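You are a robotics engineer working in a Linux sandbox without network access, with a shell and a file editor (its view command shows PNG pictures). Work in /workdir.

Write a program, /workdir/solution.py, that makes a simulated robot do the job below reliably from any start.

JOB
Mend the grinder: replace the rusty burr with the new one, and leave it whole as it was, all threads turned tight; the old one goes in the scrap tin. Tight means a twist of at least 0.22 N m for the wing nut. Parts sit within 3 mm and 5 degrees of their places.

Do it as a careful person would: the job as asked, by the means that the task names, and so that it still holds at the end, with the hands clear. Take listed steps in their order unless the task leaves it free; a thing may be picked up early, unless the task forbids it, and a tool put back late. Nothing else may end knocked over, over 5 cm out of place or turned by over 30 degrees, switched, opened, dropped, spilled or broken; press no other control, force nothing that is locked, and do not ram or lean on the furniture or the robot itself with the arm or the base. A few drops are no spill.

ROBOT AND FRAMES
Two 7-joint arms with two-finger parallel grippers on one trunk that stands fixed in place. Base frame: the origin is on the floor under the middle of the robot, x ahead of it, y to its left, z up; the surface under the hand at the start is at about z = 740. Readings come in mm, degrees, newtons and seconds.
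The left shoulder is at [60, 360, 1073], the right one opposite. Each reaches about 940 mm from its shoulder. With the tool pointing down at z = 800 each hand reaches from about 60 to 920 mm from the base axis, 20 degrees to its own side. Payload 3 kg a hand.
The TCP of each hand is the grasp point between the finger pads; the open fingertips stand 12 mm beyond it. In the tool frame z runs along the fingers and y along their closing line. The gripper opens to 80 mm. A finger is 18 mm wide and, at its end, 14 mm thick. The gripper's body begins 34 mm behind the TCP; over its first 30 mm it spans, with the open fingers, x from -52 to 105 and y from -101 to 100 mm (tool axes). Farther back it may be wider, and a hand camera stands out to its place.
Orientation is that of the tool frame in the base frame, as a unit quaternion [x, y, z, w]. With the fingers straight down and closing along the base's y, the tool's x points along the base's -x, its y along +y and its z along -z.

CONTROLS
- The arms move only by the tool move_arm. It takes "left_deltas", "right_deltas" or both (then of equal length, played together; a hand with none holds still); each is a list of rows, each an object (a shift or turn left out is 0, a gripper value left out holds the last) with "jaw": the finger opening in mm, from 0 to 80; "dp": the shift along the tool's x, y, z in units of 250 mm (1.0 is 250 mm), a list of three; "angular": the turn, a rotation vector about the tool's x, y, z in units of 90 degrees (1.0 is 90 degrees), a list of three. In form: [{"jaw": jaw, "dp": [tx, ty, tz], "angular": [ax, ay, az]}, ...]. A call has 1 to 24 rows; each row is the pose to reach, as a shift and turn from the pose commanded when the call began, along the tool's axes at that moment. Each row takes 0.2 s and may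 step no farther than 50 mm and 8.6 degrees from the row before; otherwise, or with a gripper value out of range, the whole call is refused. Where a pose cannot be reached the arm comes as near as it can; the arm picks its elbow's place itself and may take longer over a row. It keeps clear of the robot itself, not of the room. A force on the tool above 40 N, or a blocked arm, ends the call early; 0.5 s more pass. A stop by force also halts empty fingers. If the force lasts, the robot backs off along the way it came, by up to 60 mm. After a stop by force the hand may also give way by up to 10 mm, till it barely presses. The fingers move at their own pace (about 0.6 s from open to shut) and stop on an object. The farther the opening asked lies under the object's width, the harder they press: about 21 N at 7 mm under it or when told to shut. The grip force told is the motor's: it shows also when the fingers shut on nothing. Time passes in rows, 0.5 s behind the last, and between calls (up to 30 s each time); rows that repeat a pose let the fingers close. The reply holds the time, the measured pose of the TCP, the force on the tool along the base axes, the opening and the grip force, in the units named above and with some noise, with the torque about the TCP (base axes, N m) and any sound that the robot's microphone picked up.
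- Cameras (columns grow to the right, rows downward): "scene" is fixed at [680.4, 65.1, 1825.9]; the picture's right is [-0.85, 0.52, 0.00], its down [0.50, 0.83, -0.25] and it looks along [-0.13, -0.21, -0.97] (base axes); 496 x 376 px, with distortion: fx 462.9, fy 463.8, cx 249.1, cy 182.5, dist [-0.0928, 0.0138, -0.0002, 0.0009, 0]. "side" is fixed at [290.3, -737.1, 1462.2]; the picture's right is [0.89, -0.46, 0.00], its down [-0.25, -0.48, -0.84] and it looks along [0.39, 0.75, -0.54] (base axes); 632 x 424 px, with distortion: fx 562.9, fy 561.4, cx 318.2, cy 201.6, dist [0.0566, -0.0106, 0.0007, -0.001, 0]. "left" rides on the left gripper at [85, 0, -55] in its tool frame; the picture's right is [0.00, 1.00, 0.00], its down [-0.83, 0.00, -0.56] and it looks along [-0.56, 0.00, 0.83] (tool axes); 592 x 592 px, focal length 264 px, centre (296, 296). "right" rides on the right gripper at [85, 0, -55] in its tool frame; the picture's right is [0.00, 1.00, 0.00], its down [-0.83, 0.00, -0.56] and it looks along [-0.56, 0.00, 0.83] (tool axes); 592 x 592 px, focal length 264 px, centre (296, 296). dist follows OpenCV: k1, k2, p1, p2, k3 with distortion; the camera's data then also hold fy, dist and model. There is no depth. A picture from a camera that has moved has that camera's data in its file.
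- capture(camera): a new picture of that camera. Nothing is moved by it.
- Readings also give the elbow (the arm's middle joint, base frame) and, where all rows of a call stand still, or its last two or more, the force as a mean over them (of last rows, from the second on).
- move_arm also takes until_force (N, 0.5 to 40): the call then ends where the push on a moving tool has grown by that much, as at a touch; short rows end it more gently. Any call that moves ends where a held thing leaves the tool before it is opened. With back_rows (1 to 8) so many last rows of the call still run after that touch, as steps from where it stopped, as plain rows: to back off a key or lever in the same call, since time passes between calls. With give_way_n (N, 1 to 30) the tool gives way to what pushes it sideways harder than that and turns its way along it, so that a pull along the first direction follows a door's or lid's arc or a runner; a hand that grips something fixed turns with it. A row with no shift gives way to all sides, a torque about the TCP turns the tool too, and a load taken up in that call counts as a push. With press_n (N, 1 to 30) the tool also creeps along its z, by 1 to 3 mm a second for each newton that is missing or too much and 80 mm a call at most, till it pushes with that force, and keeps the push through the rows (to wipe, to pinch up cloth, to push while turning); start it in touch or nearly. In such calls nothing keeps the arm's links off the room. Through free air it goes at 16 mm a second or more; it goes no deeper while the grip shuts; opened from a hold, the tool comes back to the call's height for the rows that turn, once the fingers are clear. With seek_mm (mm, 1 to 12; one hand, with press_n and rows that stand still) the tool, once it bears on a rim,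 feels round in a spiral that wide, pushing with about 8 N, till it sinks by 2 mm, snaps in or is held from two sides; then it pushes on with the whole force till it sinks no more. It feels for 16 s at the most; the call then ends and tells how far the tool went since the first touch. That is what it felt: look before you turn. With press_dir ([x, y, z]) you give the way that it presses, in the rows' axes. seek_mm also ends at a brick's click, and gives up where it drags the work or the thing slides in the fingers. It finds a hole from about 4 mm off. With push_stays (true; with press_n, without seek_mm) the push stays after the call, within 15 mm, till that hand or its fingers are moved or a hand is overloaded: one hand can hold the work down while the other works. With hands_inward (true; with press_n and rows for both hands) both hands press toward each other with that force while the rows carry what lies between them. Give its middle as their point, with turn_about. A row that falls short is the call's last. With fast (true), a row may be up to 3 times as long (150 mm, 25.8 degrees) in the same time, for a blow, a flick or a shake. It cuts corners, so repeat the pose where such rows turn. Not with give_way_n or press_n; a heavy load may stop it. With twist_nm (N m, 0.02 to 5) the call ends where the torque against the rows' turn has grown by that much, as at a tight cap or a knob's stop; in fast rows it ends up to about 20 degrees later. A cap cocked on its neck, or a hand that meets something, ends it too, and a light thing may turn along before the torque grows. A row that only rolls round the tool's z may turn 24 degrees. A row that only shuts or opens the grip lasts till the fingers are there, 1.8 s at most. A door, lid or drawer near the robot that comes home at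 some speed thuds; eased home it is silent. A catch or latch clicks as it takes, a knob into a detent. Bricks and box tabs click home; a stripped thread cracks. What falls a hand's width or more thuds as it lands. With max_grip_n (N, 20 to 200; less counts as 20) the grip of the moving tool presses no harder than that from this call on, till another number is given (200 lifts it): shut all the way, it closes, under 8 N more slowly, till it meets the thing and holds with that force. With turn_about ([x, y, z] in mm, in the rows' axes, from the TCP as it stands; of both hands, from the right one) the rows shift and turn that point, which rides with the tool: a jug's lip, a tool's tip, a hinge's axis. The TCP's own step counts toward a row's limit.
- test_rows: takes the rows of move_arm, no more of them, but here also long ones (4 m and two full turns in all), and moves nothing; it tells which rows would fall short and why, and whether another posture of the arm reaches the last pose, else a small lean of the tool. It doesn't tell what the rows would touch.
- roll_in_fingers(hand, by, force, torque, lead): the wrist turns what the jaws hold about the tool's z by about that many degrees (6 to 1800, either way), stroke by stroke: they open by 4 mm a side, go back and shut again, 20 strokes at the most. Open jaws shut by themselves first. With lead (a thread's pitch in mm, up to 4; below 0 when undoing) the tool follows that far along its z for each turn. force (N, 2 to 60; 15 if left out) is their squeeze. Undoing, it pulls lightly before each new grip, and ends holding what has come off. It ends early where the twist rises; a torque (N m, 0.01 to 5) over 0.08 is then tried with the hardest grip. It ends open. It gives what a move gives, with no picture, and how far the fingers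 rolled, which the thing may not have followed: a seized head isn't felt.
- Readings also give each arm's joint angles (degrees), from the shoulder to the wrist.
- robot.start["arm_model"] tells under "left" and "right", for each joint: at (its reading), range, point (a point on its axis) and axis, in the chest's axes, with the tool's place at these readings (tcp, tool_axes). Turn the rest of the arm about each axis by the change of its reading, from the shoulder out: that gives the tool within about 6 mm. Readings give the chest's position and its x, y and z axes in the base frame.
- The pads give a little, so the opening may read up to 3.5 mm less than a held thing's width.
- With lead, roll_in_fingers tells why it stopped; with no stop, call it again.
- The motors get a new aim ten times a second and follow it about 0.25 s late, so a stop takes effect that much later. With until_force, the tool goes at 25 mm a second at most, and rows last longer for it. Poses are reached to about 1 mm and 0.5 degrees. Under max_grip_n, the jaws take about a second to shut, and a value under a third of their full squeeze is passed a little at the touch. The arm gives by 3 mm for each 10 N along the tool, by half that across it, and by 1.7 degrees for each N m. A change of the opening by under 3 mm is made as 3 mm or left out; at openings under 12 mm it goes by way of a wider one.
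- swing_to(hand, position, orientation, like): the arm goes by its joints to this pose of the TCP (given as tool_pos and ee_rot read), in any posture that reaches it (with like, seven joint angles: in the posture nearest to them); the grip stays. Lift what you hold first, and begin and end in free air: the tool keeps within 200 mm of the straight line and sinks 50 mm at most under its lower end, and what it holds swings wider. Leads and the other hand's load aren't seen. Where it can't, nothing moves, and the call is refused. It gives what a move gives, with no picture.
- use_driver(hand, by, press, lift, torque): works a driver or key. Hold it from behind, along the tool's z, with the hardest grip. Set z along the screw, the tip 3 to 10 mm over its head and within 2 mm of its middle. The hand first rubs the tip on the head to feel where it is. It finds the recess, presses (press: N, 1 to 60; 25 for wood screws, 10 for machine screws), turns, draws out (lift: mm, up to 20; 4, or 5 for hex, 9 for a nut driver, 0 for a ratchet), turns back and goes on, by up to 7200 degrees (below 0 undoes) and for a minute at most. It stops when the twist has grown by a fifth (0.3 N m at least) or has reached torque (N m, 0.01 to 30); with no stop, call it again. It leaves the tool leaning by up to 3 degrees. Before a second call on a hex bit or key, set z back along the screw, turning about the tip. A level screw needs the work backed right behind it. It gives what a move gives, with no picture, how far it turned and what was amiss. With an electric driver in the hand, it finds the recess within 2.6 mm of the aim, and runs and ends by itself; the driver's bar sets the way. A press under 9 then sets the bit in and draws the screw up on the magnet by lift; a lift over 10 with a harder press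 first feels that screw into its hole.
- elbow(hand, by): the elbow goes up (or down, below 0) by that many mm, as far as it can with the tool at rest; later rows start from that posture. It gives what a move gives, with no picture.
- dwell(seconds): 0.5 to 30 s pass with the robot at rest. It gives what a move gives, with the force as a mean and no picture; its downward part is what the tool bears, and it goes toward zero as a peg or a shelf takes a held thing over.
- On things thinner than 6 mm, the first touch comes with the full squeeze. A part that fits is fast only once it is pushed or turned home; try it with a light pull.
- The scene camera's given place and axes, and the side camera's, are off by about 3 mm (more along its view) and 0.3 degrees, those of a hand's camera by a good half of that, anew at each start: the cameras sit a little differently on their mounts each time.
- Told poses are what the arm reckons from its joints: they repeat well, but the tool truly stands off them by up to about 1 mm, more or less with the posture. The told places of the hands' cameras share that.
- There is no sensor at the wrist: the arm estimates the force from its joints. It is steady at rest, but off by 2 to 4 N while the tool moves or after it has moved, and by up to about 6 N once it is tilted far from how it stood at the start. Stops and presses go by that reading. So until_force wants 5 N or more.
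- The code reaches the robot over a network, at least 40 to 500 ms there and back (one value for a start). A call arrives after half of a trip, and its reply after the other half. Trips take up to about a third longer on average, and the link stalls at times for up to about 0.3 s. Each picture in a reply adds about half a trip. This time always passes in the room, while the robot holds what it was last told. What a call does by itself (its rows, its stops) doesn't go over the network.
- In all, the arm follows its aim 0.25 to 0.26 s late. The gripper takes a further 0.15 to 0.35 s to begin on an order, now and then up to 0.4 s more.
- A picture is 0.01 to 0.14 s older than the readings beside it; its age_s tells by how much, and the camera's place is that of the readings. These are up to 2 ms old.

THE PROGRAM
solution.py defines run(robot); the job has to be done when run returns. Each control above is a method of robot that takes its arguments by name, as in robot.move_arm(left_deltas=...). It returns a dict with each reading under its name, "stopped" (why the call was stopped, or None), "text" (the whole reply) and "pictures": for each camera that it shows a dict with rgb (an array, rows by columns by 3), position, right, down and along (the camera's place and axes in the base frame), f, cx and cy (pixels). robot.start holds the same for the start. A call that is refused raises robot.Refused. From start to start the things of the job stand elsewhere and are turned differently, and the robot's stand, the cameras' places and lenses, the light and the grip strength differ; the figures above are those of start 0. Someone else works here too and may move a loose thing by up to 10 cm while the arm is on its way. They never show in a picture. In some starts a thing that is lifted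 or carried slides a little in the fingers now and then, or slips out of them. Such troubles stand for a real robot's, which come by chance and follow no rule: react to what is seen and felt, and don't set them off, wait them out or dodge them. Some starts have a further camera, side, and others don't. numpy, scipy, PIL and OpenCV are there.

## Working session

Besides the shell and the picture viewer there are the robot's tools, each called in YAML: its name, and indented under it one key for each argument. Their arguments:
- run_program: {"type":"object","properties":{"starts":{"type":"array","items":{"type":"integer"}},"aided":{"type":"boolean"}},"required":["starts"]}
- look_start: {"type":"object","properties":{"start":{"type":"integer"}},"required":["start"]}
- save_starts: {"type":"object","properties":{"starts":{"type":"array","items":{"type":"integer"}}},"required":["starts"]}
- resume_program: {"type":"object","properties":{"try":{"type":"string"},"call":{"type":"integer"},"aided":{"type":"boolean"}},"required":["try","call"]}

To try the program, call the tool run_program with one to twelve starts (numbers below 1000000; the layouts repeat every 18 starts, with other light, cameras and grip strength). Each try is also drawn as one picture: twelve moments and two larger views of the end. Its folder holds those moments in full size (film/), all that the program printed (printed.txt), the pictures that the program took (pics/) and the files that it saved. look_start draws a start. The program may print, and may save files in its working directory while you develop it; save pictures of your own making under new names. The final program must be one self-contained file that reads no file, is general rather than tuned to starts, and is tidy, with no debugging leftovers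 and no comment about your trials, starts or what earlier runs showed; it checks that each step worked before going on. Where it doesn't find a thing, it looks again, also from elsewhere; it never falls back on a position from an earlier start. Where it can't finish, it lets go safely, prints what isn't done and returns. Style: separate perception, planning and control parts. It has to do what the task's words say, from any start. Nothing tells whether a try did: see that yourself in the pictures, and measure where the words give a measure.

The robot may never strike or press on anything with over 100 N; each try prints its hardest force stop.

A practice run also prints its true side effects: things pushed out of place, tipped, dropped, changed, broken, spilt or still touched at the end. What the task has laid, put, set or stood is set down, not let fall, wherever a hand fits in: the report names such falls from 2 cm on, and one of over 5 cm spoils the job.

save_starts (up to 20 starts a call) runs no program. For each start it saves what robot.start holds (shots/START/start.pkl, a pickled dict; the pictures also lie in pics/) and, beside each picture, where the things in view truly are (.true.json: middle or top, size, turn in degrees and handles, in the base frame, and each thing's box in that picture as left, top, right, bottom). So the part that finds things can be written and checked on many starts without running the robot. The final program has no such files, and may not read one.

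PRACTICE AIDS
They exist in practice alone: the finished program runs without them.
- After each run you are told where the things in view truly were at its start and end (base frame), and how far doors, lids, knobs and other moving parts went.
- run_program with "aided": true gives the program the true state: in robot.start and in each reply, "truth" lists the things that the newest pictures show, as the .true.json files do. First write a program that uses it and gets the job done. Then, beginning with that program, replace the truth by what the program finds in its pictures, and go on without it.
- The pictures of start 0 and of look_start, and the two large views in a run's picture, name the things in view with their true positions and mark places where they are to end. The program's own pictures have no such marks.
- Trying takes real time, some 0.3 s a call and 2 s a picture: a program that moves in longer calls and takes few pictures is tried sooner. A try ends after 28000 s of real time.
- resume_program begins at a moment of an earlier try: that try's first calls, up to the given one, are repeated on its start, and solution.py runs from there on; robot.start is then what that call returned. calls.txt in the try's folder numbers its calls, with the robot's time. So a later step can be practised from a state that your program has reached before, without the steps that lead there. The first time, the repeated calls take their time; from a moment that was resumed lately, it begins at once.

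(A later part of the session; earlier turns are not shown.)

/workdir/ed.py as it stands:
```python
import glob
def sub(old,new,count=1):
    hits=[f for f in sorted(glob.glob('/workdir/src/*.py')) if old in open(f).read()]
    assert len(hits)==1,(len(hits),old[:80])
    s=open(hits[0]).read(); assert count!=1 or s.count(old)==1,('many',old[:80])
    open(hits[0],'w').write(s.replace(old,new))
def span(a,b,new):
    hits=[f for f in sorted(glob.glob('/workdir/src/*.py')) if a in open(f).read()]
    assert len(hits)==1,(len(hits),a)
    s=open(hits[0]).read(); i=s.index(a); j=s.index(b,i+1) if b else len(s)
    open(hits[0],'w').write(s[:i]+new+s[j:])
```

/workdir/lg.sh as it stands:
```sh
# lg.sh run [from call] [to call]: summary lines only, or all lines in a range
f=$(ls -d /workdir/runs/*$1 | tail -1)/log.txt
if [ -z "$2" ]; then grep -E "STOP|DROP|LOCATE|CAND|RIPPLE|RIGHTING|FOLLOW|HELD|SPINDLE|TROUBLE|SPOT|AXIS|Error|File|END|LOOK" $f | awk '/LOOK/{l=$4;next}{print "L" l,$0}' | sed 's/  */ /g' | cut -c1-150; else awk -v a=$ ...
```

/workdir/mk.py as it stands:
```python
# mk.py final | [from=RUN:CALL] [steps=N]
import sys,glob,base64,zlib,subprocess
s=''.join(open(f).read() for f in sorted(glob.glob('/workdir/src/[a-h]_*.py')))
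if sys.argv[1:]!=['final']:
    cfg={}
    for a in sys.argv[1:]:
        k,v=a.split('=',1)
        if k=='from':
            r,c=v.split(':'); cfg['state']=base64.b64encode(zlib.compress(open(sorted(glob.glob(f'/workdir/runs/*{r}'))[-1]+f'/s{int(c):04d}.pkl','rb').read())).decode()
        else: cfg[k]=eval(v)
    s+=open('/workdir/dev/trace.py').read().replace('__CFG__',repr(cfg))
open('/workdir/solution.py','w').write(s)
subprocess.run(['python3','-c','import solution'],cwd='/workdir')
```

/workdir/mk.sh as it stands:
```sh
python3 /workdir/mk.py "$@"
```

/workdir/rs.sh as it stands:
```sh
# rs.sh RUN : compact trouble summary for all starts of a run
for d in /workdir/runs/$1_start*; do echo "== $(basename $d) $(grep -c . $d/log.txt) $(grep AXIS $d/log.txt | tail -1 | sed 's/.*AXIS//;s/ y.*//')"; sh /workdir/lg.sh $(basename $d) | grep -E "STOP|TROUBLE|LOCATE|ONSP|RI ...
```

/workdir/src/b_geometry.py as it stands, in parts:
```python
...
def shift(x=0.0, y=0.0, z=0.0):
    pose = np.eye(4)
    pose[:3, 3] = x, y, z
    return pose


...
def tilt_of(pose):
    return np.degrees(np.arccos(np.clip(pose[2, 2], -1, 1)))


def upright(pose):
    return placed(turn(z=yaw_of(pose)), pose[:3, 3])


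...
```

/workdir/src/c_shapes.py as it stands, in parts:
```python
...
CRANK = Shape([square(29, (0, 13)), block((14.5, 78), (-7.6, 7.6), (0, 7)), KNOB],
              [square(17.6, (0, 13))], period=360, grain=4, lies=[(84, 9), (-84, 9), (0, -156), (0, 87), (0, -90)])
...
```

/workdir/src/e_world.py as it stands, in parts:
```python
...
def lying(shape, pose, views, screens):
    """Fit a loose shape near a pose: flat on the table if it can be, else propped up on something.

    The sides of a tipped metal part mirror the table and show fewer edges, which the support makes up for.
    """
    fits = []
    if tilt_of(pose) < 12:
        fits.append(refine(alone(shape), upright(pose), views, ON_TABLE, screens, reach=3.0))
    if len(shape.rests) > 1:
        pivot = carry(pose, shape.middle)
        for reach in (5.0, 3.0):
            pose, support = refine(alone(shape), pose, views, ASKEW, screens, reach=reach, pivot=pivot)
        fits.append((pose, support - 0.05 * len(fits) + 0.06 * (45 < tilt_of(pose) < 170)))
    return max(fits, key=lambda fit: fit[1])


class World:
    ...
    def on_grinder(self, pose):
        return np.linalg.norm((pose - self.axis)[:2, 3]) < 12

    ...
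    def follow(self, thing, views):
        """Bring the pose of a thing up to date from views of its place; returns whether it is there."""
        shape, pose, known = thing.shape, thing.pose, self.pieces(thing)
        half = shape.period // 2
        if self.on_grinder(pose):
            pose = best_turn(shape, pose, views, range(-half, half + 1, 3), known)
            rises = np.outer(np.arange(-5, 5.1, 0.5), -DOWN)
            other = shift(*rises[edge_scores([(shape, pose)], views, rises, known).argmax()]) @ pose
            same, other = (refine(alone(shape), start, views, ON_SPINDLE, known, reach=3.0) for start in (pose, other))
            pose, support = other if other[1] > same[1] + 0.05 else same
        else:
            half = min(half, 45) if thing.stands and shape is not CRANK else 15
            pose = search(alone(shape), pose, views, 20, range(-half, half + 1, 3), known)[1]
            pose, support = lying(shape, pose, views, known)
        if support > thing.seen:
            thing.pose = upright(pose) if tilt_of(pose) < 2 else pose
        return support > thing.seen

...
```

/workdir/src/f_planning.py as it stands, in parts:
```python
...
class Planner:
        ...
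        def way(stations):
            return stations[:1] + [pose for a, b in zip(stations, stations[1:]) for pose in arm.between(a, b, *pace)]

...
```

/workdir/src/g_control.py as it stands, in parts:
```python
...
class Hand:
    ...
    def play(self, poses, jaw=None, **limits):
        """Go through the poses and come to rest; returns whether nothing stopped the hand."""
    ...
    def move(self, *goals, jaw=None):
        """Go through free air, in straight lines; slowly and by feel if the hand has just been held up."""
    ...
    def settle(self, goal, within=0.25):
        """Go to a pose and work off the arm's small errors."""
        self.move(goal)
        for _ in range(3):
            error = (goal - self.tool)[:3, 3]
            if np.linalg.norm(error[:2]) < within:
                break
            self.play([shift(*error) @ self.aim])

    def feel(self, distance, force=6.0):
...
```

```bash
cd /workdir && sh rs.sh 039 130; grep -B3 -A2 " STOP" runs/039_start108/log.txt | sed 's/  */ /g' | cut -c1-260; grep -B2 -A2 " STOP" runs/039_start113/log.txt | sed 's/  */ /g' | cut -c1-260 | tail -6
```

```text
== 039_start100 717  [ 720.2 -190.8  739.8]
c144 374s TROUBLE the bell is not where it was
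c152 395s LOCATE bell 0.13 [511. 121.] [536.9 175.6 779.5] y-56.1 t92.1 err [ 32.9 -42.3 -3. ] tyaw -43 ttilt 0
c156 418s LOCATE bell 0.31 [715. 74.] [735.7 30.6 775.4] y-169.7 t89.7 err [ 258.4 -124. -5.4] tyaw -43 ttilt 0
c162 448s LOCATE bell 0.73 [471. 196.] [471.4 193.8 738.9] y0.7 t0.1 err [ 1.4 -1.2 -1.1] tyaw -43 ttilt 0
c251 679s RIGHTING new burr ('right', 54, 'l5', array([-1., 0., 14.]))
c465 1162s STOP line_up.look_from.travel [610.2, -306.1, 967.1] : SLIP; 
c465 1162s TROUBLE the wing nut slipped
c472 1183s LOCATE wing nut 0.55 [ 589. -278.] [ 592.3 -289.8 751.6] y-147.6 t92.8 err [ 1.6 -1.5 0.1] tyaw -147 ttilt 90
c472 1183s RIGHTING wing nut ('right', 45.6, 'l0', array([-16., -0., 1.]))
90:0.05 37:-0.02 34:-0.03 31:0.48 29:0.55 26:0.66 23:0.85 
== 039_start105 653  [720.1   9.7 740.2]
c209 484s STOP lay [619.5, -594.1, 1083.0] : SLIP; 
c209 484s TROUBLE the rusty burr slipped
c220 508s LOCATE rusty burr 0.72 [614. 170.] [612.5 171.4 739.9] y0.3 t0.0 err [ 0.5 -0.6 0.4] tyaw -5 ttilt 0
c414 885s STOP line_up.look_from.travel [728.9, -220.6, 951.1] : SLIP; 
c414 885s TROUBLE the bush slipped
c421 896s LOCATE bush 0.75 [ 713. -212.] [ 713.3 -211.5 740.1] y0.0 t0.0 
104:0.06 20:-0.02 -8:0.07 -10:0.4 -13:0.55 -16:0.66 -19:0.65 
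== 039_start106 582  [ 670.3 -239.9  740.8]
-73:-0.16 107:-0.1 86:-0.18 2:-0.04 -30:0.22 -33:0.53 -36:0.67 
== 039_start107 752  [ 670.3 -189.9  740.4]
c97 238s STOP lay [669.9, -423.3, 978.5] : SLIP; 
c97 238s TROUBLE the bush slipped
c104 248s LOCATE bush 0.70 [ 676. -381.] [ 676.2 -379.4 740.6] y0.0 t0.0 err [ 0.2 -0.4 0.6] tyaw -92 ttilt 0
c224 520s TROUBLE the scrap tin is not where it was
c231 535s LOCATE scrap tin 0.28 [685. 16.] [681.8 18. 740.8] y0.6 t0.1 
c243 569s STOP search_views.look_from.travel [607.2, -166.8, 1101.8] : SLIP; 
c243 569s TROUBLE the rusty burr slipped
c250 580s LOCATE scrap tin 0.33 [685. 18.] [681.7 18.1 740.9] y0.9 t0.1 
c256 596s LOCATE rusty burr 0.47 [ 640. -241.] [ 642.9 -252. 768.7] y-0.3 t84.4 err [ 239. -401.5 23.3] tyaw 105 ttilt 0
c260 605s LOCATE rusty burr 0.48 [ 645. -227.] [ 623.9 -225.1 766.6] y90.0 t84.1 err [ 226.4 -381.1 21.3] tyaw 105 ttilt 0
c269 626s LOCATE rusty burr 0.29 [645. -27.] [639.3 -12.6 776. ] y-86.5 t88.1 err [ 228.8 -169. 30.2] tyaw 105 ttilt 0
c273 636s LOCATE rusty burr 0.28 [711. -25.] [705.5 -29.7 764.3] y174.8 t88.7 err [ 302.1 -179.3 18.5] tyaw 105 ttilt 0
c279 651s LOCATE rusty burr 0.41 [608. 20.] [608.3 -6.1 774.4] y91.1 t88.0 err [ 210.8 -161.9 28.6] tyaw 105 ttilt 0
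c285 666s LOCATE rusty burr 0.76 [405. 154.] [404.3 156.8 739.9] y0.2 t0.0 err [0.3 0.8 0.4] tyaw 105 ttilt 0
c316 734s TROUBLE the bell is not where it was
c322 751s LOCATE bell 0.68 [516. 232.] [514.9 232. 740.3] y0.0 t0.0 err [ 0.9 -0. 0.3] tyaw -98 ttilt 0
c451 1022s STOP line_up.look_from.travel [678.7, -381.3, 980.7] : SLIP; 
c451 1022s TROUBLE the bush slipped
c458 1034s LOCATE bush 0.74 [ 679. -403.] [ 677.2 -402.1 740.4] y0.0 t0.0 err [ 0.3 -0.1 0.4] tyaw -175 ttilt 0
112:0.03 91:0.07 6:0.09 -25:0.05 -27:0.36 -30:0.78 -33:0.89 
== 039_start108 573  [ 670.2 -190.   740.6]
c328 742s STOP fetch.take.shut [478.6, -36.2, 752.8] : the force on the tool passed its limit at 40 N (the readings a
91:-0.06 7:-0.01 -21:0.33 -24:0.27 -26:0.47 -29:0.59 -32:0.66 
== 039_start109 605  [ 719.3 -190.5  739.6]
c195 484s TROUBLE the rusty burr had shifted
111:0.17 90:0.0 6:0.15 -25:0.47 -28:0.49 -30:0.67 -33:0.81 
== 039_start110 600  [ 670.  -139.8  740.8]
c401 922s STOP start_nut.fetch.take [568.8, -340.6, 796.5] : SLIP; 
c401 922s TROUBLE the wing nut slipped
c409 941s LOCATE wing nut 0.64 [ 570. -342.] [ 569. -341.2 740.7] y141.7 t0.0 err [ 0. -0.2 0.6] tyaw 142 ttilt 0
116:0.03 95:0.04 11:-0.04 -17:0.13 -20:0.47 -23:0.62 -26:0.7 
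== 039_start111 563  [ 670.  -140.6  740.8]
95:0.06 11:0.16 -23:-0.05 -27:0.07 -28:0.62 -31:0.87 -34:0.86 
== 039_start112 646  [719.5 -89.4 741.1]
c225 513s TROUBLE the new burr is not where it was
c232 525s RIPPLE 0.120
c232 525s LOCATE new burr 0.64 [ 632. -247.] [ 630.1 -246.5 741.2] y-0.0 t0.0 err [0.1 0.5 1.7] tyaw 20 ttilt 0
-62:0.24 118:0.14 97:0.21 13:0.2 -17:0.45 -20:0.77 -22:0.84 
== 039_start113 593  [ 669.4 -140.   740.4]
c514 1301s TROUBLE the hand was held up on its way
-89:0.02 -64:-0.12 116:-0.16 95:-0.1 11:0.16 -27:0.54 -29:0.83 
== 039_start114 624  [ 670.  -189.6  741.2]
c120 278s STOP lay [675.7, -370.9, 958.9] : SLIP; 
c120 278s TROUBLE the crank slipped
c127 308s LOCATE crank 0.63 [ 635. -400.] [ 593.8 -394.3 767.6] y29.3 t86.5 err [ 0.9 -0.9 1.3] tyaw 30 ttilt 87
c127 308s RIGHTING crank ('right', 24, 'l25', array([-36., 66., 6.]))
7:0.02 -21:-0.21 -24:-0.01 -27:0.32 -29:0.51 -32:0.88 -35:1.02 
== 039_start98 646  [719.9  10.  740.5]
c278 743s STOP line_up.look_from.travel [712.4, -80.7, 1036.3] : SLIP; 
c278 743s TROUBLE the runner slipped
c285 761s LOCATE runner 0.61 [ 832. -194.] [ 869.7 -214.6 766.9] y-118.7 t101.6 err [ 1.4 -0. -1. ] tyaw -4 ttilt 102
c285 761s RIGHTING runner ('right', 24.6, 'l45', array([52., 0., 36.]))
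c295 795s STOP fit.fetch.take [814.7, -183.3, 800.1] : SLIP; 
c295 795s TROUBLE the runner slipped
c304 821s LOCATE runner 0.62 [ 762. -200.] [ 765.2 -242.1 767.6] y-172.9 t101.3 err [ 0.1 -0.1 -0. ] tyaw 129 ttilt 102
c304 821s RIGHTING runner ('right', 24.6, 'l35', array([58., 0., 27.]))
c308 836s TROUBLE the runner had shifted
c308 836s RIGHTING runner ('right', 24.6, 'l35', array([58., -0., 34.]))
104:0.02 20:0.08 -9:0.17 -12:0.12 -14:0.54 -17:0.62 -20:0.77 
c324 737s fit.fetch.take r [478. -35.4 752.5] y150 l2 e [-0.4 1. 1.9] gap 44.5 F [-2.8 0.3 9. ] Tz 0.12 J17,34,18,127,-23,22,-97 
c325 738s fit.fetch.take r [478. -35.4 752.5] y150 l2 e [-0.5 1.5 2.9] gap 44.5 F [-6. -0.7 12.2] Tz 0.09 J17,34,18,127,-23,22,-97 
c327 741s fit.fetch.take r [478. -35.4 752.5] y150 l2 e [-0.7 1.9 3.8] gap 44.5 F [-6.1 1.3 14.1] Tz 0.06 J17,34,18,127,-23,22,-97 
c328 742s STOP fetch.take.shut [478.6, -36.2, 752.8] stopped in row 1 (right hand): the force on the tool passed its limit at 40 N (the readings are from after the stop); the commanded pose is now the me []
c328 742s fetch.take.shut r [478.6 -36.2 752.8] y150 l2 e [-0.1 1.1 4.1] gap 28.4 F [ 0.9 -0.1 3.1] Tz 0.1 J17,34,18,127,-23,22,-97 row 1 the force on the tool passed its limit at 40 N (the readings are from after the sto 
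c329 744s fetch.take.shut r [478.7 -35.2 752.7] y150 l2 e [ 0.1 1. -0.1] gap 28.4 F [0.9 0. 2. ] Tz 0.06 J17,34,18,127,-23,22,-97 
--
c470 1109s screw_on.tighten_nut r [ 670.1 -190.2 937.5] y112 l0 e [-0.1 -0.4 -0.3] gap 58.1 F [0.6 0.5 0.1] Tz -0.07 J6,24,10,107,-5,50,-93 
c471 1112s screw_on.tighten_nut r [ 670.1 -190.4 937.6] y91 l0 e [-0.1 -0.6 -0.2] gap 32.1 F [0.6 0.9 1. ] Tz -0.06 J11,23,5,107,-2,50,-74 
c472 1118s screw_on.tighten_nut r [ 669.6 -190.4 937.9] y7 l0 e [-0.6 -0.6 0.1] gap 32.3 F [1.8 0.1 0.9] Tz -0.01 J22,23,-6,108,4,50,6 {'twist_nm': 0.4} 
c473 1120s STOP screw_on.tighten_nut [669.6, -190.1, 937.7] stopped in row 8 (right hand): the torque grew by the amount asked; the commanded pose is now the measured one []
c473 1120s screw_on.tighten_nut r [ 669.6 -190.1 937.7] y-21 l0 e [-0.6 -0.3 -0.1] gap 31.1 F [ 0.9 -0.4 0.9] Tz 0.33 J25,23,-10,108,6,50,33 {'twist_nm': 0.4} row 8 the torque grew by the amount asked; the commanded pose is now the measured one 
c474 1121s screw_on.tighten_nut r [ 669.6 -190.1 937.8] y-24 l0 e [0. 0. 0.1] gap 34.0 F [ 1.1 -1. 0.2] Tz 0.27 J26,23,-11,108,6,50,35 
c491 1235s screw_on.tighten_nut r [ 669.1 -139.6 937.4] y95 l0 e [-0.8 -1.3 -0. ] gap 32.2 F [ 0.3 -0.6 -0.9] Tz -0.1 J-10,30,34,103,-21,53,-61 
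c492 1241s screw_on.tighten_nut r [ 669.3 -139.8 937.3] y11 l0 e [-0.6 -1.5 -0.1] gap 32.3 F [ 0.3 -1.2 -1.5] Tz 0.16 J2,27,20,104,-12,51,16 {'twist_nm': 0.4} 
c493 1244s STOP screw_on.tighten_nut [669.5, -139.8, 937.2] stopped in row 11 (right hand): the torque grew by the amount asked; the commanded pose is now the measured one []
c493 1244s screw_on.tighten_nut r [ 669.5 -139.8 937.2] y-27 l0 e [-0.4 -1.5 -0.2] gap 30.7 F [3.3 0.9 1.1] Tz 0.54 J8,26,13,104,-8,51,52 {'twist_nm': 0.4} row 11 the torque grew by the amount asked; the commanded pose is now the measured one 
c494 1246s screw_on.tighten_nut r [ 669.5 -139.8 937.2] y-29 l0 e [0. 0. 0.] gap 30.6 F [ 0.6 -1.1 2.4] Tz 0.83 J8,26,13,104,-8,51,54 
```

```bash
cd /workdir && sh lg.sh 039_start108 314 333 | cut -c1-190; sh lg.sh 039_start113 511 516; sh lg.sh 039_start100 131 146 | cut -c1-190
```

```text
c314 722s approach.look_from.travel r [480.1 -36.1 823.1] y150 l0 e [ 0.5 0.6 -0.4] gap 44.5 F [1. 0.3 0.2] Tz -0.03 J14,24,22,130,-19,28,-99 
c315 722s LOOK 51
c315 722s FOLLOW crank True 0.61 [478.1 -35.8 739.7] y149.9 t2.7 err [-0.2 -0. 1.7] tyaw 150 ttilt 0
c316 724s fetch.take.approach r [479.8 -35.7 781.7] y150 l3 e [ 1.1 0.4 -1. ] gap 44.5 F [ 1.9 -0.1 1.6] Tz 0.05 J14,30,21,129,-20,25,-100 
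c317 724s LOOK 52
c317 724s FOLLOW crank True 0.54 [477.8 -35.6 738.6] y149.9 t2.1 err [-0.8 0.3 0.2] tyaw 150 ttilt 0
c318 726s fit.fetch.take r [479.1 -35.4 766.7] y150 l2 e [ 0.9 0.5 -0.8] gap 44.5 F [1.2 0.8 2.2] Tz 0.04 J16,32,19,128,-22,23,-98 
c319 728s fit.fetch.take r [478. -35.3 767.7] y150 l2 e [ 0.7 1.1 -0.7] gap 44.5 F [1.3 0.4 1.1] Tz 0.01 J16,32,19,128,-22,23,-98 
c320 729s fit.fetch.take r [478.8 -36.6 767.7] y150 l2 e [ 1.4 0.4 -0.5] gap 44.5 F [0.9 0.5 0.8] Tz -0.01 J16,32,19,128,-22,23,-98 
c321 730s fit.fetch.take r [478. -35.3 767.7] y150 l2 e [ 1.2 0.9 -0.4] gap 44.5 F [0.9 0.1 1.2] Tz -0.07 J16,32,19,128,-22,23,-98 
c322 734s fit.fetch.take r [478. -35.4 752.5] y150 l2 e [1.2 0.8 0.6] gap 44.5 F [0.8 1. 5.8] Tz 0.13 J17,34,18,127,-23,22,-97 {'until_force': 8} 
c323 736s fit.fetch.take r [478. -35.4 752.5] y150 l2 e [-0.2 0.5 1. ] gap 44.5 F [-2.7 0.1 9. ] Tz 0.11 J17,34,18,127,-23,22,-97 
c324 737s fit.fetch.take r [478. -35.4 752.5] y150 l2 e [-0.4 1. 1.9] gap 44.5 F [-2.8 0.3 9. ] Tz 0.12 J17,34,18,127,-23,22,-97 
c325 738s fit.fetch.take r [478. -35.4 752.5] y150 l2 e [-0.5 1.5 2.9] gap 44.5 F [-6. -0.7 12.2] Tz 0.09 J17,34,18,127,-23,22,-97 
c327 741s fit.fetch.take r [478. -35.4 752.5] y150 l2 e [-0.7 1.9 3.8] gap 44.5 F [-6.1 1.3 14.1] Tz 0.06 J17,34,18,127,-23,22,-97 
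c328 742s STOP fetch.take.shut [478.6, -36.2, 752.8] stopped in row 1 (right hand): the force on the tool passed its limit at 40 N (the readings are from after the stop); the commanded pose 
c328 742s fetch.take.shut r [478.6 -36.2 752.8] y150 l2 e [-0.1 1.1 4.1] gap 28.4 F [ 0.9 -0.1 3.1] Tz 0.1 J17,34,18,127,-23,22,-97 row 1 the force on the tool passed its limit at 40 N (the 
c329 744s fetch.take.shut r [478.7 -35.2 752.7] y150 l2 e [ 0.1 1. -0.1] gap 28.4 F [0.9 0. 2. ] Tz 0.06 J17,34,18,127,-23,22,-97 
c330 747s fit.fetch.take r [478.4 -36. 822.4] y150 l2 e [-0.2 0.2 -0.4] gap 28.4 F [ 0.9 0.1 -1.6] Tz -0.05 J12,24,24,130,-17,29,-101 {'until_force': 14} 
c331 751s line_up.look_from.travel r [478.1 -36.9 960. ] y150 l2 e [-0.5 -0.7 -0.2] gap 28.4 F [ 1.8 1.3 -0.7] Tz -0.09 J6,6,32,129,-3,46,-110 
c511 1289s grinder_views.look_from.travel r [ 669. -140.1 963.6] y119 l0 e [-0.4 -0.1 0.2] gap 79.9 F [ 1.4 0.3 -0.4] Tz -0.04 J-11,28,35,102,-19,56,-88 
c512 1289s LOOK 76
c512 1289s FOLLOW bell True 0.74 [ 669.1 -140.7 800.6] y103.0 t0.0 err [-0.9 0.3 0.6] tyaw -93 ttilt 0
c512 1289s FOLLOW crank True 0.64 [ 669.4 -139.9 892.5] y-91.0 t0.0 err [-1.1 0.3 1. ] tyaw -91 ttilt 1
c512 1289s FOLLOW bush True 0.62 [ 670.2 -139.4 905.3] y89.7 t0.0 err [-0.8 -0.4 0.3] tyaw -91 ttilt 0
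c512 1289s FOLLOW wing nut True 0.68 [ 669.5 -139.9 912.8] y-157.6 t0.0 err [-0.5 0.1 -0.3] tyaw 23 ttilt 0
c512 1289s STEP set down what is held
c512 1289s STEP let go
c512 1289s STEP withdraw
c514 1301s rest.travel r [ 613.5 -592.9 1083. ] y-1 l0 e [-6.6 0.9 -0.1] gap 79.9 F [-0.1 -0.6 -0.6] Tz -0.03 J-32,8,10,106,-2,65,-21 
c514 1301s TROUBLE the hand was held up on its way
c514 1301s STEP withdraw
c515 1303s rest.travel r [ 620.8 -594.1 1082.9] y0 l0 e [ 0.7 -0.3 -0.2] gap 79.9 F [-1. -0.7 0.3] Tz -0.08 J-32,10,10,104,-2,66,-22 {'until_force': 15} 
c515 1303s END cpu 103
c132 349s park.take r [ 718.2 -191. 1007.1] y87 l45 e [-0.5 -0.3 0.2] gap 53.8 F [ 1.3 -0.3 -3.4] Tz -0.18 J-45,42,62,103,12,46,-89 {'until_force': 14} 
c133 351s lay.look_from.travel r [ 718.3 -190.1 1018.7] y87 l45 e [-0.4 0.6 0.8] gap 53.8 F [ 1.9 -1.7 -2.6] Tz -0.08 J-46,41,62,102,12,47,-88 
c135 358s lay.look_from.travel r [509.2 120.5 843.5] y135 l45 e [-0.9 0.6 0.6] gap 53.8 F [ 1.6 -0.3 -2.2] Tz 0.07 J-8,62,56,98,-4,49,-100 
c136 358s LOOK 17
c136 358s HELD bell [0.61, 0.62] [ 0.8 -0.1 0.7] [-0.3 -0.5 0.2] err [-1. -0.6 -3.6] tyaw -42 ttilt 0
c137 361s park.empty_hand.lay r [509.6 120.6 824.7] y135 l45 e [-0.3 0.6 0.7] gap 53.8 F [ 1.8 -1.1 -2.3] Tz -0.03 J-8,63,54,97,-5,48,-101 
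c138 362s park.empty_hand.lay r [509.8 119.5 824.1] y135 l45 e [-0.4 0.1 0.9] gap 53.8 F [ 1.2 -1.8 -3.3] Tz -0.12 J-8,63,54,98,-5,48,-101 
c139 364s park.empty_hand.lay r [509.8 119.5 824.1] y135 l45 e [-0.4 -0.4 1. ] gap 53.8 F [ 1.2 -1.8 -3.4] Tz -0.13 J-8,63,54,98,-5,48,-101 
c140 365s park.empty_hand.lay r [509.6 120.7 823.6] y135 l45 e [-0.7 0.3 0.7] gap 53.8 F [ 0.9 -2.5 -3.7] Tz -0.19 J-8,63,54,97,-5,48,-101 
c141 369s park.empty_hand.lay r [509.6 120.5 810.7] y135 l45 e [-0.7 0.1 3.8] gap 53.8 F [ 2. -0.6 0.2] Tz -0.07 J-7,65,54,97,-5,47,-102 {'until_force': 6.0} row 16 FORCE; the commanded pose
c142 371s empty_hand.lay.release r [509.6 120.5 810.7] y135 l45 e [-0.7 0.1 0. ] gap 74.8 F [ 1.9 -0.8 0.2] Tz -0.06 J-7,65,54,97,-5,47,-102 
c143 374s empty_hand.lay.release r [509.8 121.1 845.4] y135 l45 e [-0.5 0.7 -0.3] gap 74.8 F [ 0.8 -1.6 -1.5] Tz -0.33 J-8,61,56,98,-4,49,-100 {'until_force': 15} 
c144 374s LOOK 18
c144 374s FOLLOW bell False 0.32 [509.6 120.5 739.8] y135.1 t0.0 err [-1.4 -0.5 -0.2] tyaw -42 ttilt 0
c144 374s TROUBLE the bell is not where it was
c144 374s STEP take off the bell
c145 376s search_views.look_from.travel r [509.9 120.9 878.7] y135 l45 e [-0.4 0.5 -0.1] gap 74.8 F [ 0.6 -1.2 -1.1] Tz -0.22 J-10,58,58,99,-3,51,-99 
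```

```bash
cd /workdir && cat > e3.py <<'E'
from ed import *
sub("The sides of a tipped metal part mirror the table and show fewer edges, which the support makes up for.",
    "The flat sides of the tipped crank mirror the table and show fewer edges, which its support makes up for.")
sub("0.06 * (45 < tilt_of(pose) < 170)))","0.06 * (shape is CRANK and tilt_of(pose) > 45)))")
sub("""            thing.pose = upright(pose) if tilt_of(pose) < 2 else pose
""","""            thing.pose = upright(pose) if tilt_of(pose) < (2 if self.on_grinder(pose) else 4) else pose
""")
sub('''        """Go to a pose and work off the arm's small errors."""
        self.move(goal)
        for _ in range(3):
            error = (goal - self.tool)[:3, 3]
            if np.linalg.norm(error[:2]) < within:
                break
            self.play([shift(*error) @ self.aim])
''','''        """Go to a pose and work off the arm's small errors, but never downward, where something may be in the way."""
        self.move(goal)
        for _ in range(3):
            x, y, z = (goal - self.tool)[:3, 3]
            if np.hypot(x, y) < within:
                break
            self.play([shift(x, y, max(z, 0.0)) @ self.aim])
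''')
E
python3 e3.py; awk 'length>120' src/*.py; sh mk.sh
```

```text
(no output)
```

run_program:
  starts: [115,116,117,118,119,120,121,122,123,124,125,126]
  aided: true

```text
start 115: the program ran to its end; ended at 1174 s after 505 calls; force stops 0; side effects: none; picture: runs/040_start115/film.png
truly, at the start (base frame, mm): burr middle [567.0, -90.0, 746.0], turned 137.0 degrees; grinder runner middle [720.0, -190.0, 861.0], turned -90.0 degrees; grinder bell middle [720.0, -190.0, 841.0], turned -90.0 degrees; grinder crank middle [720.0, -223.0, 916.0], turned -90.0 degrees; brass bush middle [720.0, -190.0, 909.0], turned -90.0 degrees; wing nut middle [720.0, -190.0, 924.0], turned -90.0 degrees; scrap tin top [677.0, 141.0, 744.0], turned -94.0 degrees
truly, at the end (base frame, mm): burr middle [720.0, -189.0, 811.0], turned 77.0 degrees; grinder runner middle [720.0, -189.0, 861.0], turned -90.0 degrees; grinder bell middle [720.0, -190.0, 841.0], turned -87.0 degrees; grinder crank middle [720.0, -222.0, 916.0], turned -91.0 degrees; brass bush middle [721.0, -189.0, 909.0], turned -91.0 degrees; wing nut middle [720.0, -190.0, 924.0], turned 13.0 degrees; rusty burr middle [676.0, 143.0, 750.0], turned -49.0 degrees; scrap tin top [677.0, 141.0, 744.0], turned -94.0 degrees; folded teal t-shirt middle [572.0, 705.0, 771.0], turned -89.0 degrees; folded teal t-shirt middle [575.0, 710.0, 750.0], turned -91.0 degrees
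take off the bush: the bush slipped
Done: the new burr is fitted, the nut is tight and the rusty burr is in the tin.

start 116: the program ran to its end; ended at 1321 s after 547 calls; force stops 0; side effects: none; picture: runs/040_start116/film.png
truly, at the start (base frame, mm): burr middle [625.0, -137.0, 746.0], turned 144.0 degrees; grinder runner middle [720.0, 10.0, 861.0], turned -90.0 degrees; grinder bell middle [720.0, 10.0, 841.0], turned -90.0 degrees; grinder crank middle [720.0, -23.0, 916.0], turned -90.0 degrees; brass bush middle [720.0, 10.0, 909.0], turned -90.0 degrees; wing nut middle [720.0, 10.0, 924.0], turned -90.0 degrees; scrap tin top [661.0, 217.0, 744.0], turned -109.0 degrees; scrap tin middle [661.0, 217.0, 752.0], turned -109.0 degrees
truly, at the end (base frame, mm): burr middle [720.0, 10.0, 811.0], turned 100.0 degrees; grinder runner middle [720.0, 10.0, 861.0], turned -91.0 degrees; grinder bell middle [721.0, 9.0, 841.0], turned -94.0 degrees; grinder crank middle [720.0, -23.0, 916.0], turned -91.0 degrees; brass bush middle [721.0, 10.0, 909.0], turned -90.0 degrees; wing nut middle [720.0, 10.0, 924.0], turned 34.0 degrees; rusty burr middle [662.0, 217.0, 750.0], turned -4.0 degrees; scrap tin top [661.0, 217.0, 744.0], turned -109.0 degrees
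fit the runner: the hand was held up on its way
fit the runner: the runner is not where it was
Done: the new burr is fitted, the nut is tight and the rusty burr is in the tin.

start 117: the program ran to its end; ended at 1333 s after 562 calls; force stops 0; side effects: none; picture: runs/040_start117/film.png
truly, at the start (base frame, mm): burr middle [748.0, 0.0, 746.0], turned -33.0 degrees; grinder runner middle [770.0, -140.0, 861.0], turned -90.0 degrees; grinder bell middle [770.0, -140.0, 841.0], turned -90.0 degrees; grinder crank middle [770.0, -173.0, 916.0], turned -90.0 degrees; brass bush middle [770.0, -140.0, 909.0], turned -90.0 degrees; wing nut middle [770.0, -140.0, 924.0], turned -90.0 degrees; scrap tin top [759.0, 181.0, 744.0], turned -80.0 degrees
truly, at the end (base frame, mm): burr middle [770.0, -140.0, 811.0], turned -37.0 degrees; grinder runner middle [770.0, -139.0, 861.0], turned -90.0 degrees; grinder bell middle [770.0, -139.0, 841.0], turned -95.0 degrees; grinder crank middle [770.0, -172.0, 916.0], turned -91.0 degrees; brass bush middle [771.0, -139.0, 909.0], turned -92.0 degrees; wing nut middle [770.0, -140.0, 924.0], turned 21.0 degrees; rusty burr middle [760.0, 181.0, 750.0], turned -49.0 degrees; scrap tin top [759.0, 181.0, 744.0], turned -80.0 degrees; folded teal t-shirt middle [622.0, 755.0, 771.0], turned -89.0 degrees; folded teal t-shirt middle [625.0, 760.0, 750.0], turned -91.0 degrees
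take off the runner: the runner slipped
fit the new burr: the new burr slipped
fit the runner: the runner is not where it was
Done: the new burr is fitted, the nut is tight and the rusty burr is in the tin.

start 118: the program ran to its end; ended at 1468 s after 513 calls; force stops 0; side effects: none; picture: runs/040_start118/film.png
truly, at the start (base frame, mm): burr middle [806.0, -142.0, 746.0], turned -36.0 degrees; grinder runner middle [720.0, -190.0, 861.0], turned -90.0 degrees; grinder bell middle [720.0, -190.0, 841.0], turned -90.0 degrees; grinder crank middle [720.0, -223.0, 916.0], turned -90.0 degrees; brass bush middle [720.0, -190.0, 909.0], turned -90.0 degrees; wing nut middle [720.0, -190.0, 924.0], turned -90.0 degrees; scrap tin top [755.0, 93.0, 744.0], turned -80.0 degrees
truly, at the end (base frame, mm): burr middle [720.0, -189.0, 811.0], turned 159.0 degrees; grinder runner middle [720.0, -189.0, 861.0], turned -91.0 degrees; grinder bell middle [721.0, -190.0, 841.0], turned -95.0 degrees; grinder crank middle [720.0, -222.0, 916.0], turned -91.0 degrees; brass bush middle [721.0, -190.0, 909.0], turned -137.0 degrees; wing nut middle [720.0, -190.0, 924.0], turned 19.0 degrees; rusty burr middle [755.0, 93.0, 750.0], turned -50.0 degrees; scrap tin top [755.0, 93.0, 744.0], turned -80.0 degrees
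fit the bush: the bush slipped
fit the bush: the bush slipped
Done: the new burr is fitted, the nut is tight and the rusty burr is in the tin.

start 119: the program ran to its end; ended at 1300 s after 515 calls; force stops 0; side effects: none; picture: runs/040_start119/film.png
truly, at the start (base frame, mm): burr middle [611.0, -137.0, 746.0], turned -69.0 degrees; grinder runner middle [820.0, -140.0, 861.0], turned -90.0 degrees; grinder bell middle [820.0, -140.0, 841.0], turned -90.0 degrees; grinder crank middle [820.0, -173.0, 916.0], turned -90.0 degrees; brass bush middle [820.0, -140.0, 909.0], turned -90.0 degrees; wing nut middle [820.0, -140.0, 924.0], turned -90.0 degrees; scrap tin top [756.0, -2.0, 744.0], turned -169.0 degrees
truly, at the end (base frame, mm): burr middle [820.0, -140.0, 811.0], turned -114.0 degrees; grinder runner middle [820.0, -139.0, 861.0], turned -90.0 degrees; grinder bell middle [820.0, -139.0, 841.0], turned -109.0 degrees; grinder crank middle [820.0, -172.0, 916.0], turned -91.0 degrees; brass bush middle [821.0, -139.0, 909.0], turned 178.0 degrees; wing nut middle [820.0, -140.0, 924.0], turned 23.0 degrees; rusty burr middle [755.0, -2.0, 750.0], turned -19.0 degrees; scrap tin top [756.0, -2.0, 744.0], turned -169.0 degrees; folded teal t-shirt middle [672.0, 756.0, 771.0], turned -89.0 degrees; folded teal t-shirt middle [675.0, 760.0, 750.0], turned -91.0 degrees
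Done: the new burr is fitted, the nut is tight and the rusty burr is in the tin.
withdraw: the hand was held up on its way

start 120: the program ran to its end; ended at 1677 s after 690 calls; force stops 0; side effects: none; picture: runs/040_start120/film.png
truly, at the start (base frame, mm): burr middle [607.0, -71.0, 746.0], turned 165.0 degrees; grinder runner middle [670.0, -190.0, 861.0], turned -90.0 degrees; grinder bell middle [670.0, -190.0, 841.0], turned -90.0 degrees; grinder crank middle [670.0, -223.0, 916.0], turned -90.0 degrees; brass bush middle [670.0, -190.0, 909.0], turned -90.0 degrees; wing nut middle [670.0, -190.0, 924.0], turned -90.0 degrees; scrap tin top [775.0, 82.0, 744.0], turned -65.0 degrees
truly, at the end (base frame, mm): burr middle [671.0, -190.0, 811.0], turned 150.0 degrees; grinder runner middle [671.0, -190.0, 861.0], turned 0.0 degrees; grinder bell middle [671.0, -190.0, 841.0], turned -90.0 degrees; grinder crank middle [671.0, -223.0, 916.0], turned -91.0 degrees; brass bush middle [671.0, -190.0, 909.0], turned -31.0 degrees; wing nut middle [670.0, -190.0, 924.0], turned 14.0 degrees; rusty burr middle [777.0, 83.0, 750.0], turned -91.0 degrees; scrap tin top [777.0, 82.0, 744.0], turned -65.0 degrees; folded teal t-shirt middle [522.0, 705.0, 771.0], turned -89.0 degrees; folded teal t-shirt middle [525.0, 709.0, 750.0], turned -91.0 degrees
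take off the bush: the bush slipped
take off the bell: the bell slipped
put the rusty burr in the tin: the rusty burr slipped
fit the runner: the runner is not where it was
fit the runner: the runner slipped
fit the runner: the runner had shifted
fit the crank: the crank slipped
fit the bush: the bush slipped
screw the wing nut tight: the wing nut slipped
Done: the new burr is fitted, the nut is tight and the rusty burr is in the tin.

start 121: the program ran to its end; ended at 1197 s after 480 calls; force stops 0; side effects: none; picture: runs/040_start121/film.png
truly, at the start (base frame, mm): burr middle [770.0, -169.0, 746.0], turned 23.0 degrees; grinder runner middle [770.0, -40.0, 861.0], turned -90.0 degrees; grinder bell middle [770.0, -40.0, 841.0], turned -90.0 degrees; grinder crank middle [770.0, -73.0, 916.0], turned -90.0 degrees; brass bush middle [770.0, -40.0, 909.0], turned -90.0 degrees; wing nut middle [770.0, -40.0, 924.0], turned -90.0 degrees; scrap tin top [631.0, 192.0, 744.0], turned -120.0 degrees; scrap tin middle [631.0, 192.0, 752.0], turned -120.0 degrees
truly, at the end (base frame, mm): burr middle [770.0, -40.0, 811.0], turned -7.0 degrees; grinder runner middle [770.0, -40.0, 861.0], turned -90.0 degrees; grinder bell middle [770.0, -40.0, 841.0], turned -82.0 degrees; grinder crank middle [770.0, -73.0, 916.0], turned -91.0 degrees; brass bush middle [771.0, -39.0, 909.0], turned -91.0 degrees; wing nut middle [770.0, -40.0, 924.0], turned 21.0 degrees; rusty burr middle [632.0, 192.0, 750.0], turned -30.0 degrees; scrap tin top [631.0, 192.0, 744.0], turned -120.0 degrees
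Done: the new burr is fitted, the nut is tight and the rusty burr is in the tin.

start 122: the program ran to its end; ended at 1296 s after 518 calls; force stops 0; side effects: none; picture: runs/040_start122/film.png
truly, at the start (base frame, mm): burr middle [585.0, 32.0, 746.0], turned -63.0 degrees; grinder runner middle [670.0, -140.0, 861.0], turned -90.0 degrees; grinder bell middle [670.0, -140.0, 841.0], turned -90.0 degrees; grinder crank middle [670.0, -173.0, 916.0], turned -90.0 degrees; brass bush middle [670.0, -140.0, 909.0], turned -90.0 degrees; wing nut middle [670.0, -140.0, 924.0], turned -90.0 degrees; scrap tin top [721.0, 58.0, 744.0], turned -82.0 degrees; scrap tin middle [721.0, 58.0, 752.0], turned -82.0 degrees
truly, at the end (base frame, mm): burr middle [670.0, -140.0, 811.0], turned -113.0 degrees; grinder runner middle [670.0, -140.0, 861.0], turned -91.0 degrees; grinder bell middle [670.0, -140.0, 841.0], turned -108.0 degrees; grinder crank middle [670.0, -173.0, 916.0], turned -91.0 degrees; brass bush middle [671.0, -140.0, 909.0], turned -91.0 degrees; wing nut middle [670.0, -140.0, 924.0], turned 21.0 degrees; rusty burr middle [723.0, 58.0, 750.0], turned 11.0 degrees; scrap tin top [721.0, 58.0, 744.0], turned -82.0 degrees; folded teal t-shirt middle [522.0, 755.0, 771.0], turned -89.0 degrees; folded teal t-shirt middle [525.0, 759.0, 750.0], turned -91.0 degrees
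fit the crank: the crank slipped
Done: the new burr is fitted, the nut is tight and the rusty burr is in the tin.

start 123: the program ran to its end; ended at 1254 s after 544 calls; force stops 0; side effects: none; picture: runs/040_start123/film.png
truly, at the start (base frame, mm): burr middle [651.0, -131.0, 746.0], turned 151.0 degrees; grinder runner middle [720.0, 10.0, 861.0], turned -90.0 degrees; grinder bell middle [720.0, 10.0, 841.0], turned -90.0 degrees; grinder crank middle [720.0, -23.0, 916.0], turned -90.0 degrees; brass bush middle [720.0, 10.0, 909.0], turned -90.0 degrees; wing nut middle [720.0, 10.0, 924.0], turned -90.0 degrees; scrap tin top [645.0, 279.0, 744.0], turned -102.0 degrees; scrap tin middle [645.0, 279.0, 752.0], turned -102.0 degrees
truly, at the end (base frame, mm): burr middle [719.0, 10.0, 811.0], turned 93.0 degrees; grinder runner middle [720.0, 11.0, 861.0], turned 180.0 degrees; grinder bell middle [720.0, 9.0, 841.0], turned -99.0 degrees; grinder crank middle [720.0, -22.0, 916.0], turned -91.0 degrees; brass bush middle [721.0, 10.0, 909.0], turned -91.0 degrees; wing nut middle [720.0, 10.0, 924.0], turned 34.0 degrees; rusty burr middle [645.0, 281.0, 750.0], turned 4.0 degrees; scrap tin top [645.0, 279.0, 744.0], turned -102.0 degrees; folded teal t-shirt middle [572.0, 905.0, 771.0], turned -89.0 degrees
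fit the new burr: the new burr slipped
fit the runner: the runner slipped
Done: the new burr is fitted, the nut is tight and the rusty burr is in the tin.
withdraw: the hand was held up on its way

start 124: the program ran to its end; ended at 1398 s after 563 calls; force stops 0; side effects: none; picture: runs/040_start124/film.png
truly, at the start (base frame, mm): burr middle [515.0, -106.0, 746.0], turned 60.0 degrees; grinder runner middle [670.0, -240.0, 861.0], turned -90.0 degrees; grinder bell middle [670.0, -240.0, 841.0], turned -90.0 degrees; grinder crank middle [670.0, -273.0, 916.0], turned -90.0 degrees; brass bush middle [670.0, -240.0, 909.0], turned -90.0 degrees; wing nut middle [670.0, -240.0, 924.0], turned -90.0 degrees; scrap tin top [642.0, -86.0, 744.0], turned 80.0 degrees
truly, at the end (base frame, mm): burr middle [670.0, -240.0, 811.0], turned 90.0 degrees; grinder runner middle [671.0, -239.0, 861.0], turned 90.0 degrees; grinder bell middle [670.0, -240.0, 841.0], turned -82.0 degrees; grinder crank middle [671.0, -272.0, 916.0], turned -90.0 degrees; brass bush middle [671.0, -239.0, 909.0], turned -91.0 degrees; wing nut middle [670.0, -240.0, 924.0], turned 21.0 degrees; rusty burr middle [643.0, -84.0, 750.0], turned -99.0 degrees; scrap tin top [642.0, -86.0, 744.0], turned 80.0 degrees; folded teal t-shirt middle [522.0, 655.0, 771.0], turned -89.0 degrees; folded teal t-shirt middle [525.0, 660.0, 750.0], turned -91.0 degrees
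take off the crank: the crank slipped
take off the runner: the runner slipped
fit the runner: the runner had shifted
Done: the new burr is fitted, the nut is tight and the rusty burr is in the tin.

start 125: the program ran to its end; ended at 1237 s after 539 calls; force stops 0; side effects: none; picture: runs/040_start125/film.png
truly, at the start (base frame, mm): burr middle [505.0, -162.0, 746.0], turned -54.0 degrees; grinder runner middle [670.0, -190.0, 861.0], turned -90.0 degrees; grinder bell middle [670.0, -190.0, 841.0], turned -90.0 degrees; grinder crank middle [670.0, -223.0, 916.0], turned -90.0 degrees; brass bush middle [670.0, -190.0, 909.0], turned -90.0 degrees; wing nut middle [670.0, -190.0, 924.0], turned -90.0 degrees; scrap tin top [681.0, 18.0, 744.0], turned -179.0 degrees
truly, at the end (base frame, mm): burr middle [671.0, -190.0, 811.0], turned -38.0 degrees; grinder runner middle [670.0, -189.0, 861.0], turned -90.0 degrees; grinder bell middle [670.0, -190.0, 841.0], turned -96.0 degrees; grinder crank middle [670.0, -222.0, 916.0], turned -91.0 degrees; brass bush middle [671.0, -189.0, 909.0], turned -91.0 degrees; wing nut middle [670.0, -190.0, 924.0], turned 20.0 degrees; rusty burr middle [682.0, 20.0, 750.0], turned -88.0 degrees; scrap tin top [681.0, 18.0, 744.0], turned -179.0 degrees; folded teal t-shirt middle [522.0, 705.0, 771.0], turned -89.0 degrees; folded teal t-shirt middle [525.0, 710.0, 750.0], turned -91.0 degrees
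fit the new burr: the new burr had shifted
Done: the new burr is fitted, the nut is tight and the rusty burr is in the tin.

start 126: the program ran to its end; ended at 1140 s after 490 calls; force stops 0; side effects: none; picture: runs/040_start126/film.png
truly, at the start (base frame, mm): burr middle [617.0, -82.0, 746.0], turned 121.0 degrees; grinder runner middle [670.0, -190.0, 861.0], turned -90.0 degrees; grinder bell middle [670.0, -190.0, 841.0], turned -90.0 degrees; grinder crank middle [670.0, -223.0, 916.0], turned -90.0 degrees; brass bush middle [670.0, -190.0, 909.0], turned -90.0 degrees; wing nut middle [670.0, -190.0, 924.0], turned -90.0 degrees; scrap tin top [597.0, 129.0, 744.0], turned -57.0 degrees; scrap tin middle [597.0, 129.0, 752.0], turned -57.0 degrees
truly, at the end (base frame, mm): burr middle [669.0, -190.0, 811.0], turned 89.0 degrees; grinder runner middle [669.0, -190.0, 861.0], turned -90.0 degrees; grinder bell middle [671.0, -190.0, 841.0], turned -91.0 degrees; grinder crank middle [670.0, -223.0, 916.0], turned -90.0 degrees; brass bush middle [671.0, -190.0, 909.0], turned -91.0 degrees; wing nut middle [670.0, -190.0, 924.0], turned 22.0 degrees; rusty burr middle [596.0, 130.0, 750.0], turned -12.0 degrees; scrap tin top [597.0, 129.0, 744.0], turned -57.0 degrees; folded teal t-shirt middle [522.0, 705.0, 771.0], turned -89.0 degrees; folded teal t-shirt middle [525.0, 709.0, 750.0], turned -91.0 degrees
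Done: the new burr is fitted, the nut is tight and the rusty burr is in the tin.
```

```bash
cd /workdir && for s in 116 119 123; do grep -B2 "TROUBLE the hand was held" runs/040_start$s/log.txt | sed 's/  */ /g' | cut -c1-200; done; grep -h -B1 "TROUBLE the runner" runs/040_start1{16,17,20,24}/log.txt | grep FOLLOW | sed 's/  */ /g' | cut -c1-150; grep -h "END cpu" runs/040*/log.txt | tr '\n' ' '
```

```text
c287 662s approach.look_from.travel r [720.2 5.6 958.4] y91 l56 e [-3.5 -1.1 0. ] gap 69.7 F [ 2.1 -0.7 -0.8] Tz 0.22 J-1,42,29,89,51,46,-108 
c289 668s approach.look_from.travel r [445.3 216.5 898.6] y105 l0 e [-5. -3.3 -0.9] gap 34.6 F [0.6 0.2 0.8] Tz 0.07 J50,36,7,92,-6,52,-46 
c289 668s TROUBLE the hand was held up on its way
c512 1286s STEP withdraw
c514 1298s rest.travel r [ 612.6 -590.6 1083.2] y-1 l0 e [-7.5 3.4 0.3] gap 80.0 F [ 0.1 -0.6 1.2] Tz 0.11 J-16,8,-7,106,1,65,-22 
c514 1298s TROUBLE the hand was held up on its way
c541 1241s STEP withdraw
c543 1252s rest.travel r [ 611.6 -592.3 1082.8] y-1 l0 e [-8.2 1.5 -0.2] gap 80.0 F [-0.7 1.8 0. ] Tz -0.11 J17,11,-43,106,8,66,-28 
c543 1252s TROUBLE the hand was held up on its way
c291 669s FOLLOW runner False 0.07 [450.3 219.8 739.5] y104.8 t0.0 err [ 71.3 -34.2 -0.5] tyaw -75 ttilt 0
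c320 723s FOLLOW runner False 0.15 [ 729.9 -500.4 739.3] y30.7 t0.0 err [-59.1 -38.4 -0.7] tyaw -150 ttilt 0
c325 745s FOLLOW runner False 0.37 [ 710.6 -520.5 739.2] y30.2 t0.0 err [ -5.4 -59.5 -0.8] tyaw -152 ttilt 0
c353 829s FOLLOW runner True 0.46 [ 696.6 -425.1 766.2] y-58.3 t101.7 err [ 0.8 0.2 -1.7] tyaw -153 ttilt 102
c317 784s FOLLOW runner True 0.72 [ 571.3 -619.5 739.1] y152.0 t0.0 err [ 1.3 0.5 -0.9] tyaw 61 ttilt 0
c505 1174s END cpu 107 c547 1321s END cpu 123 c562 1333s END cpu 129 c513 1468s END cpu 134 c515 1300s END cpu 100 c690 1677s END cpu 247 c480 1197s END cpu 102 c518 1296s END cpu 151 c544 1254s END cpu 130 c563 1397s END cpu 167 c539 1237s END cpu 109 c490 1140s END cpu 106 
```

```bash
cd /workdir && rm -rf src_bak4 && cp -r src src_bak4 && sh mk.sh final && cp solution.py solution_041.py && wc -l solution.py && grep -n -E "open\(|pickle|truth|debug|TODO|import " solution.py; python3 -m pyflakes solution.py 2>&1 | head; awk 'length>120' solution.py
```

```text
1880 solution.py
6:import itertools
7:from functools import cached_property, partial
8:from typing import NamedTuple
10:import cv2
11:import numpy as np
12:from scipy.spatial import ConvexHull, cKDTree
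13:from scipy.spatial.distance import cdist
14:from scipy.spatial.transform import Rotation
python3.13: No module named pyflakes
```

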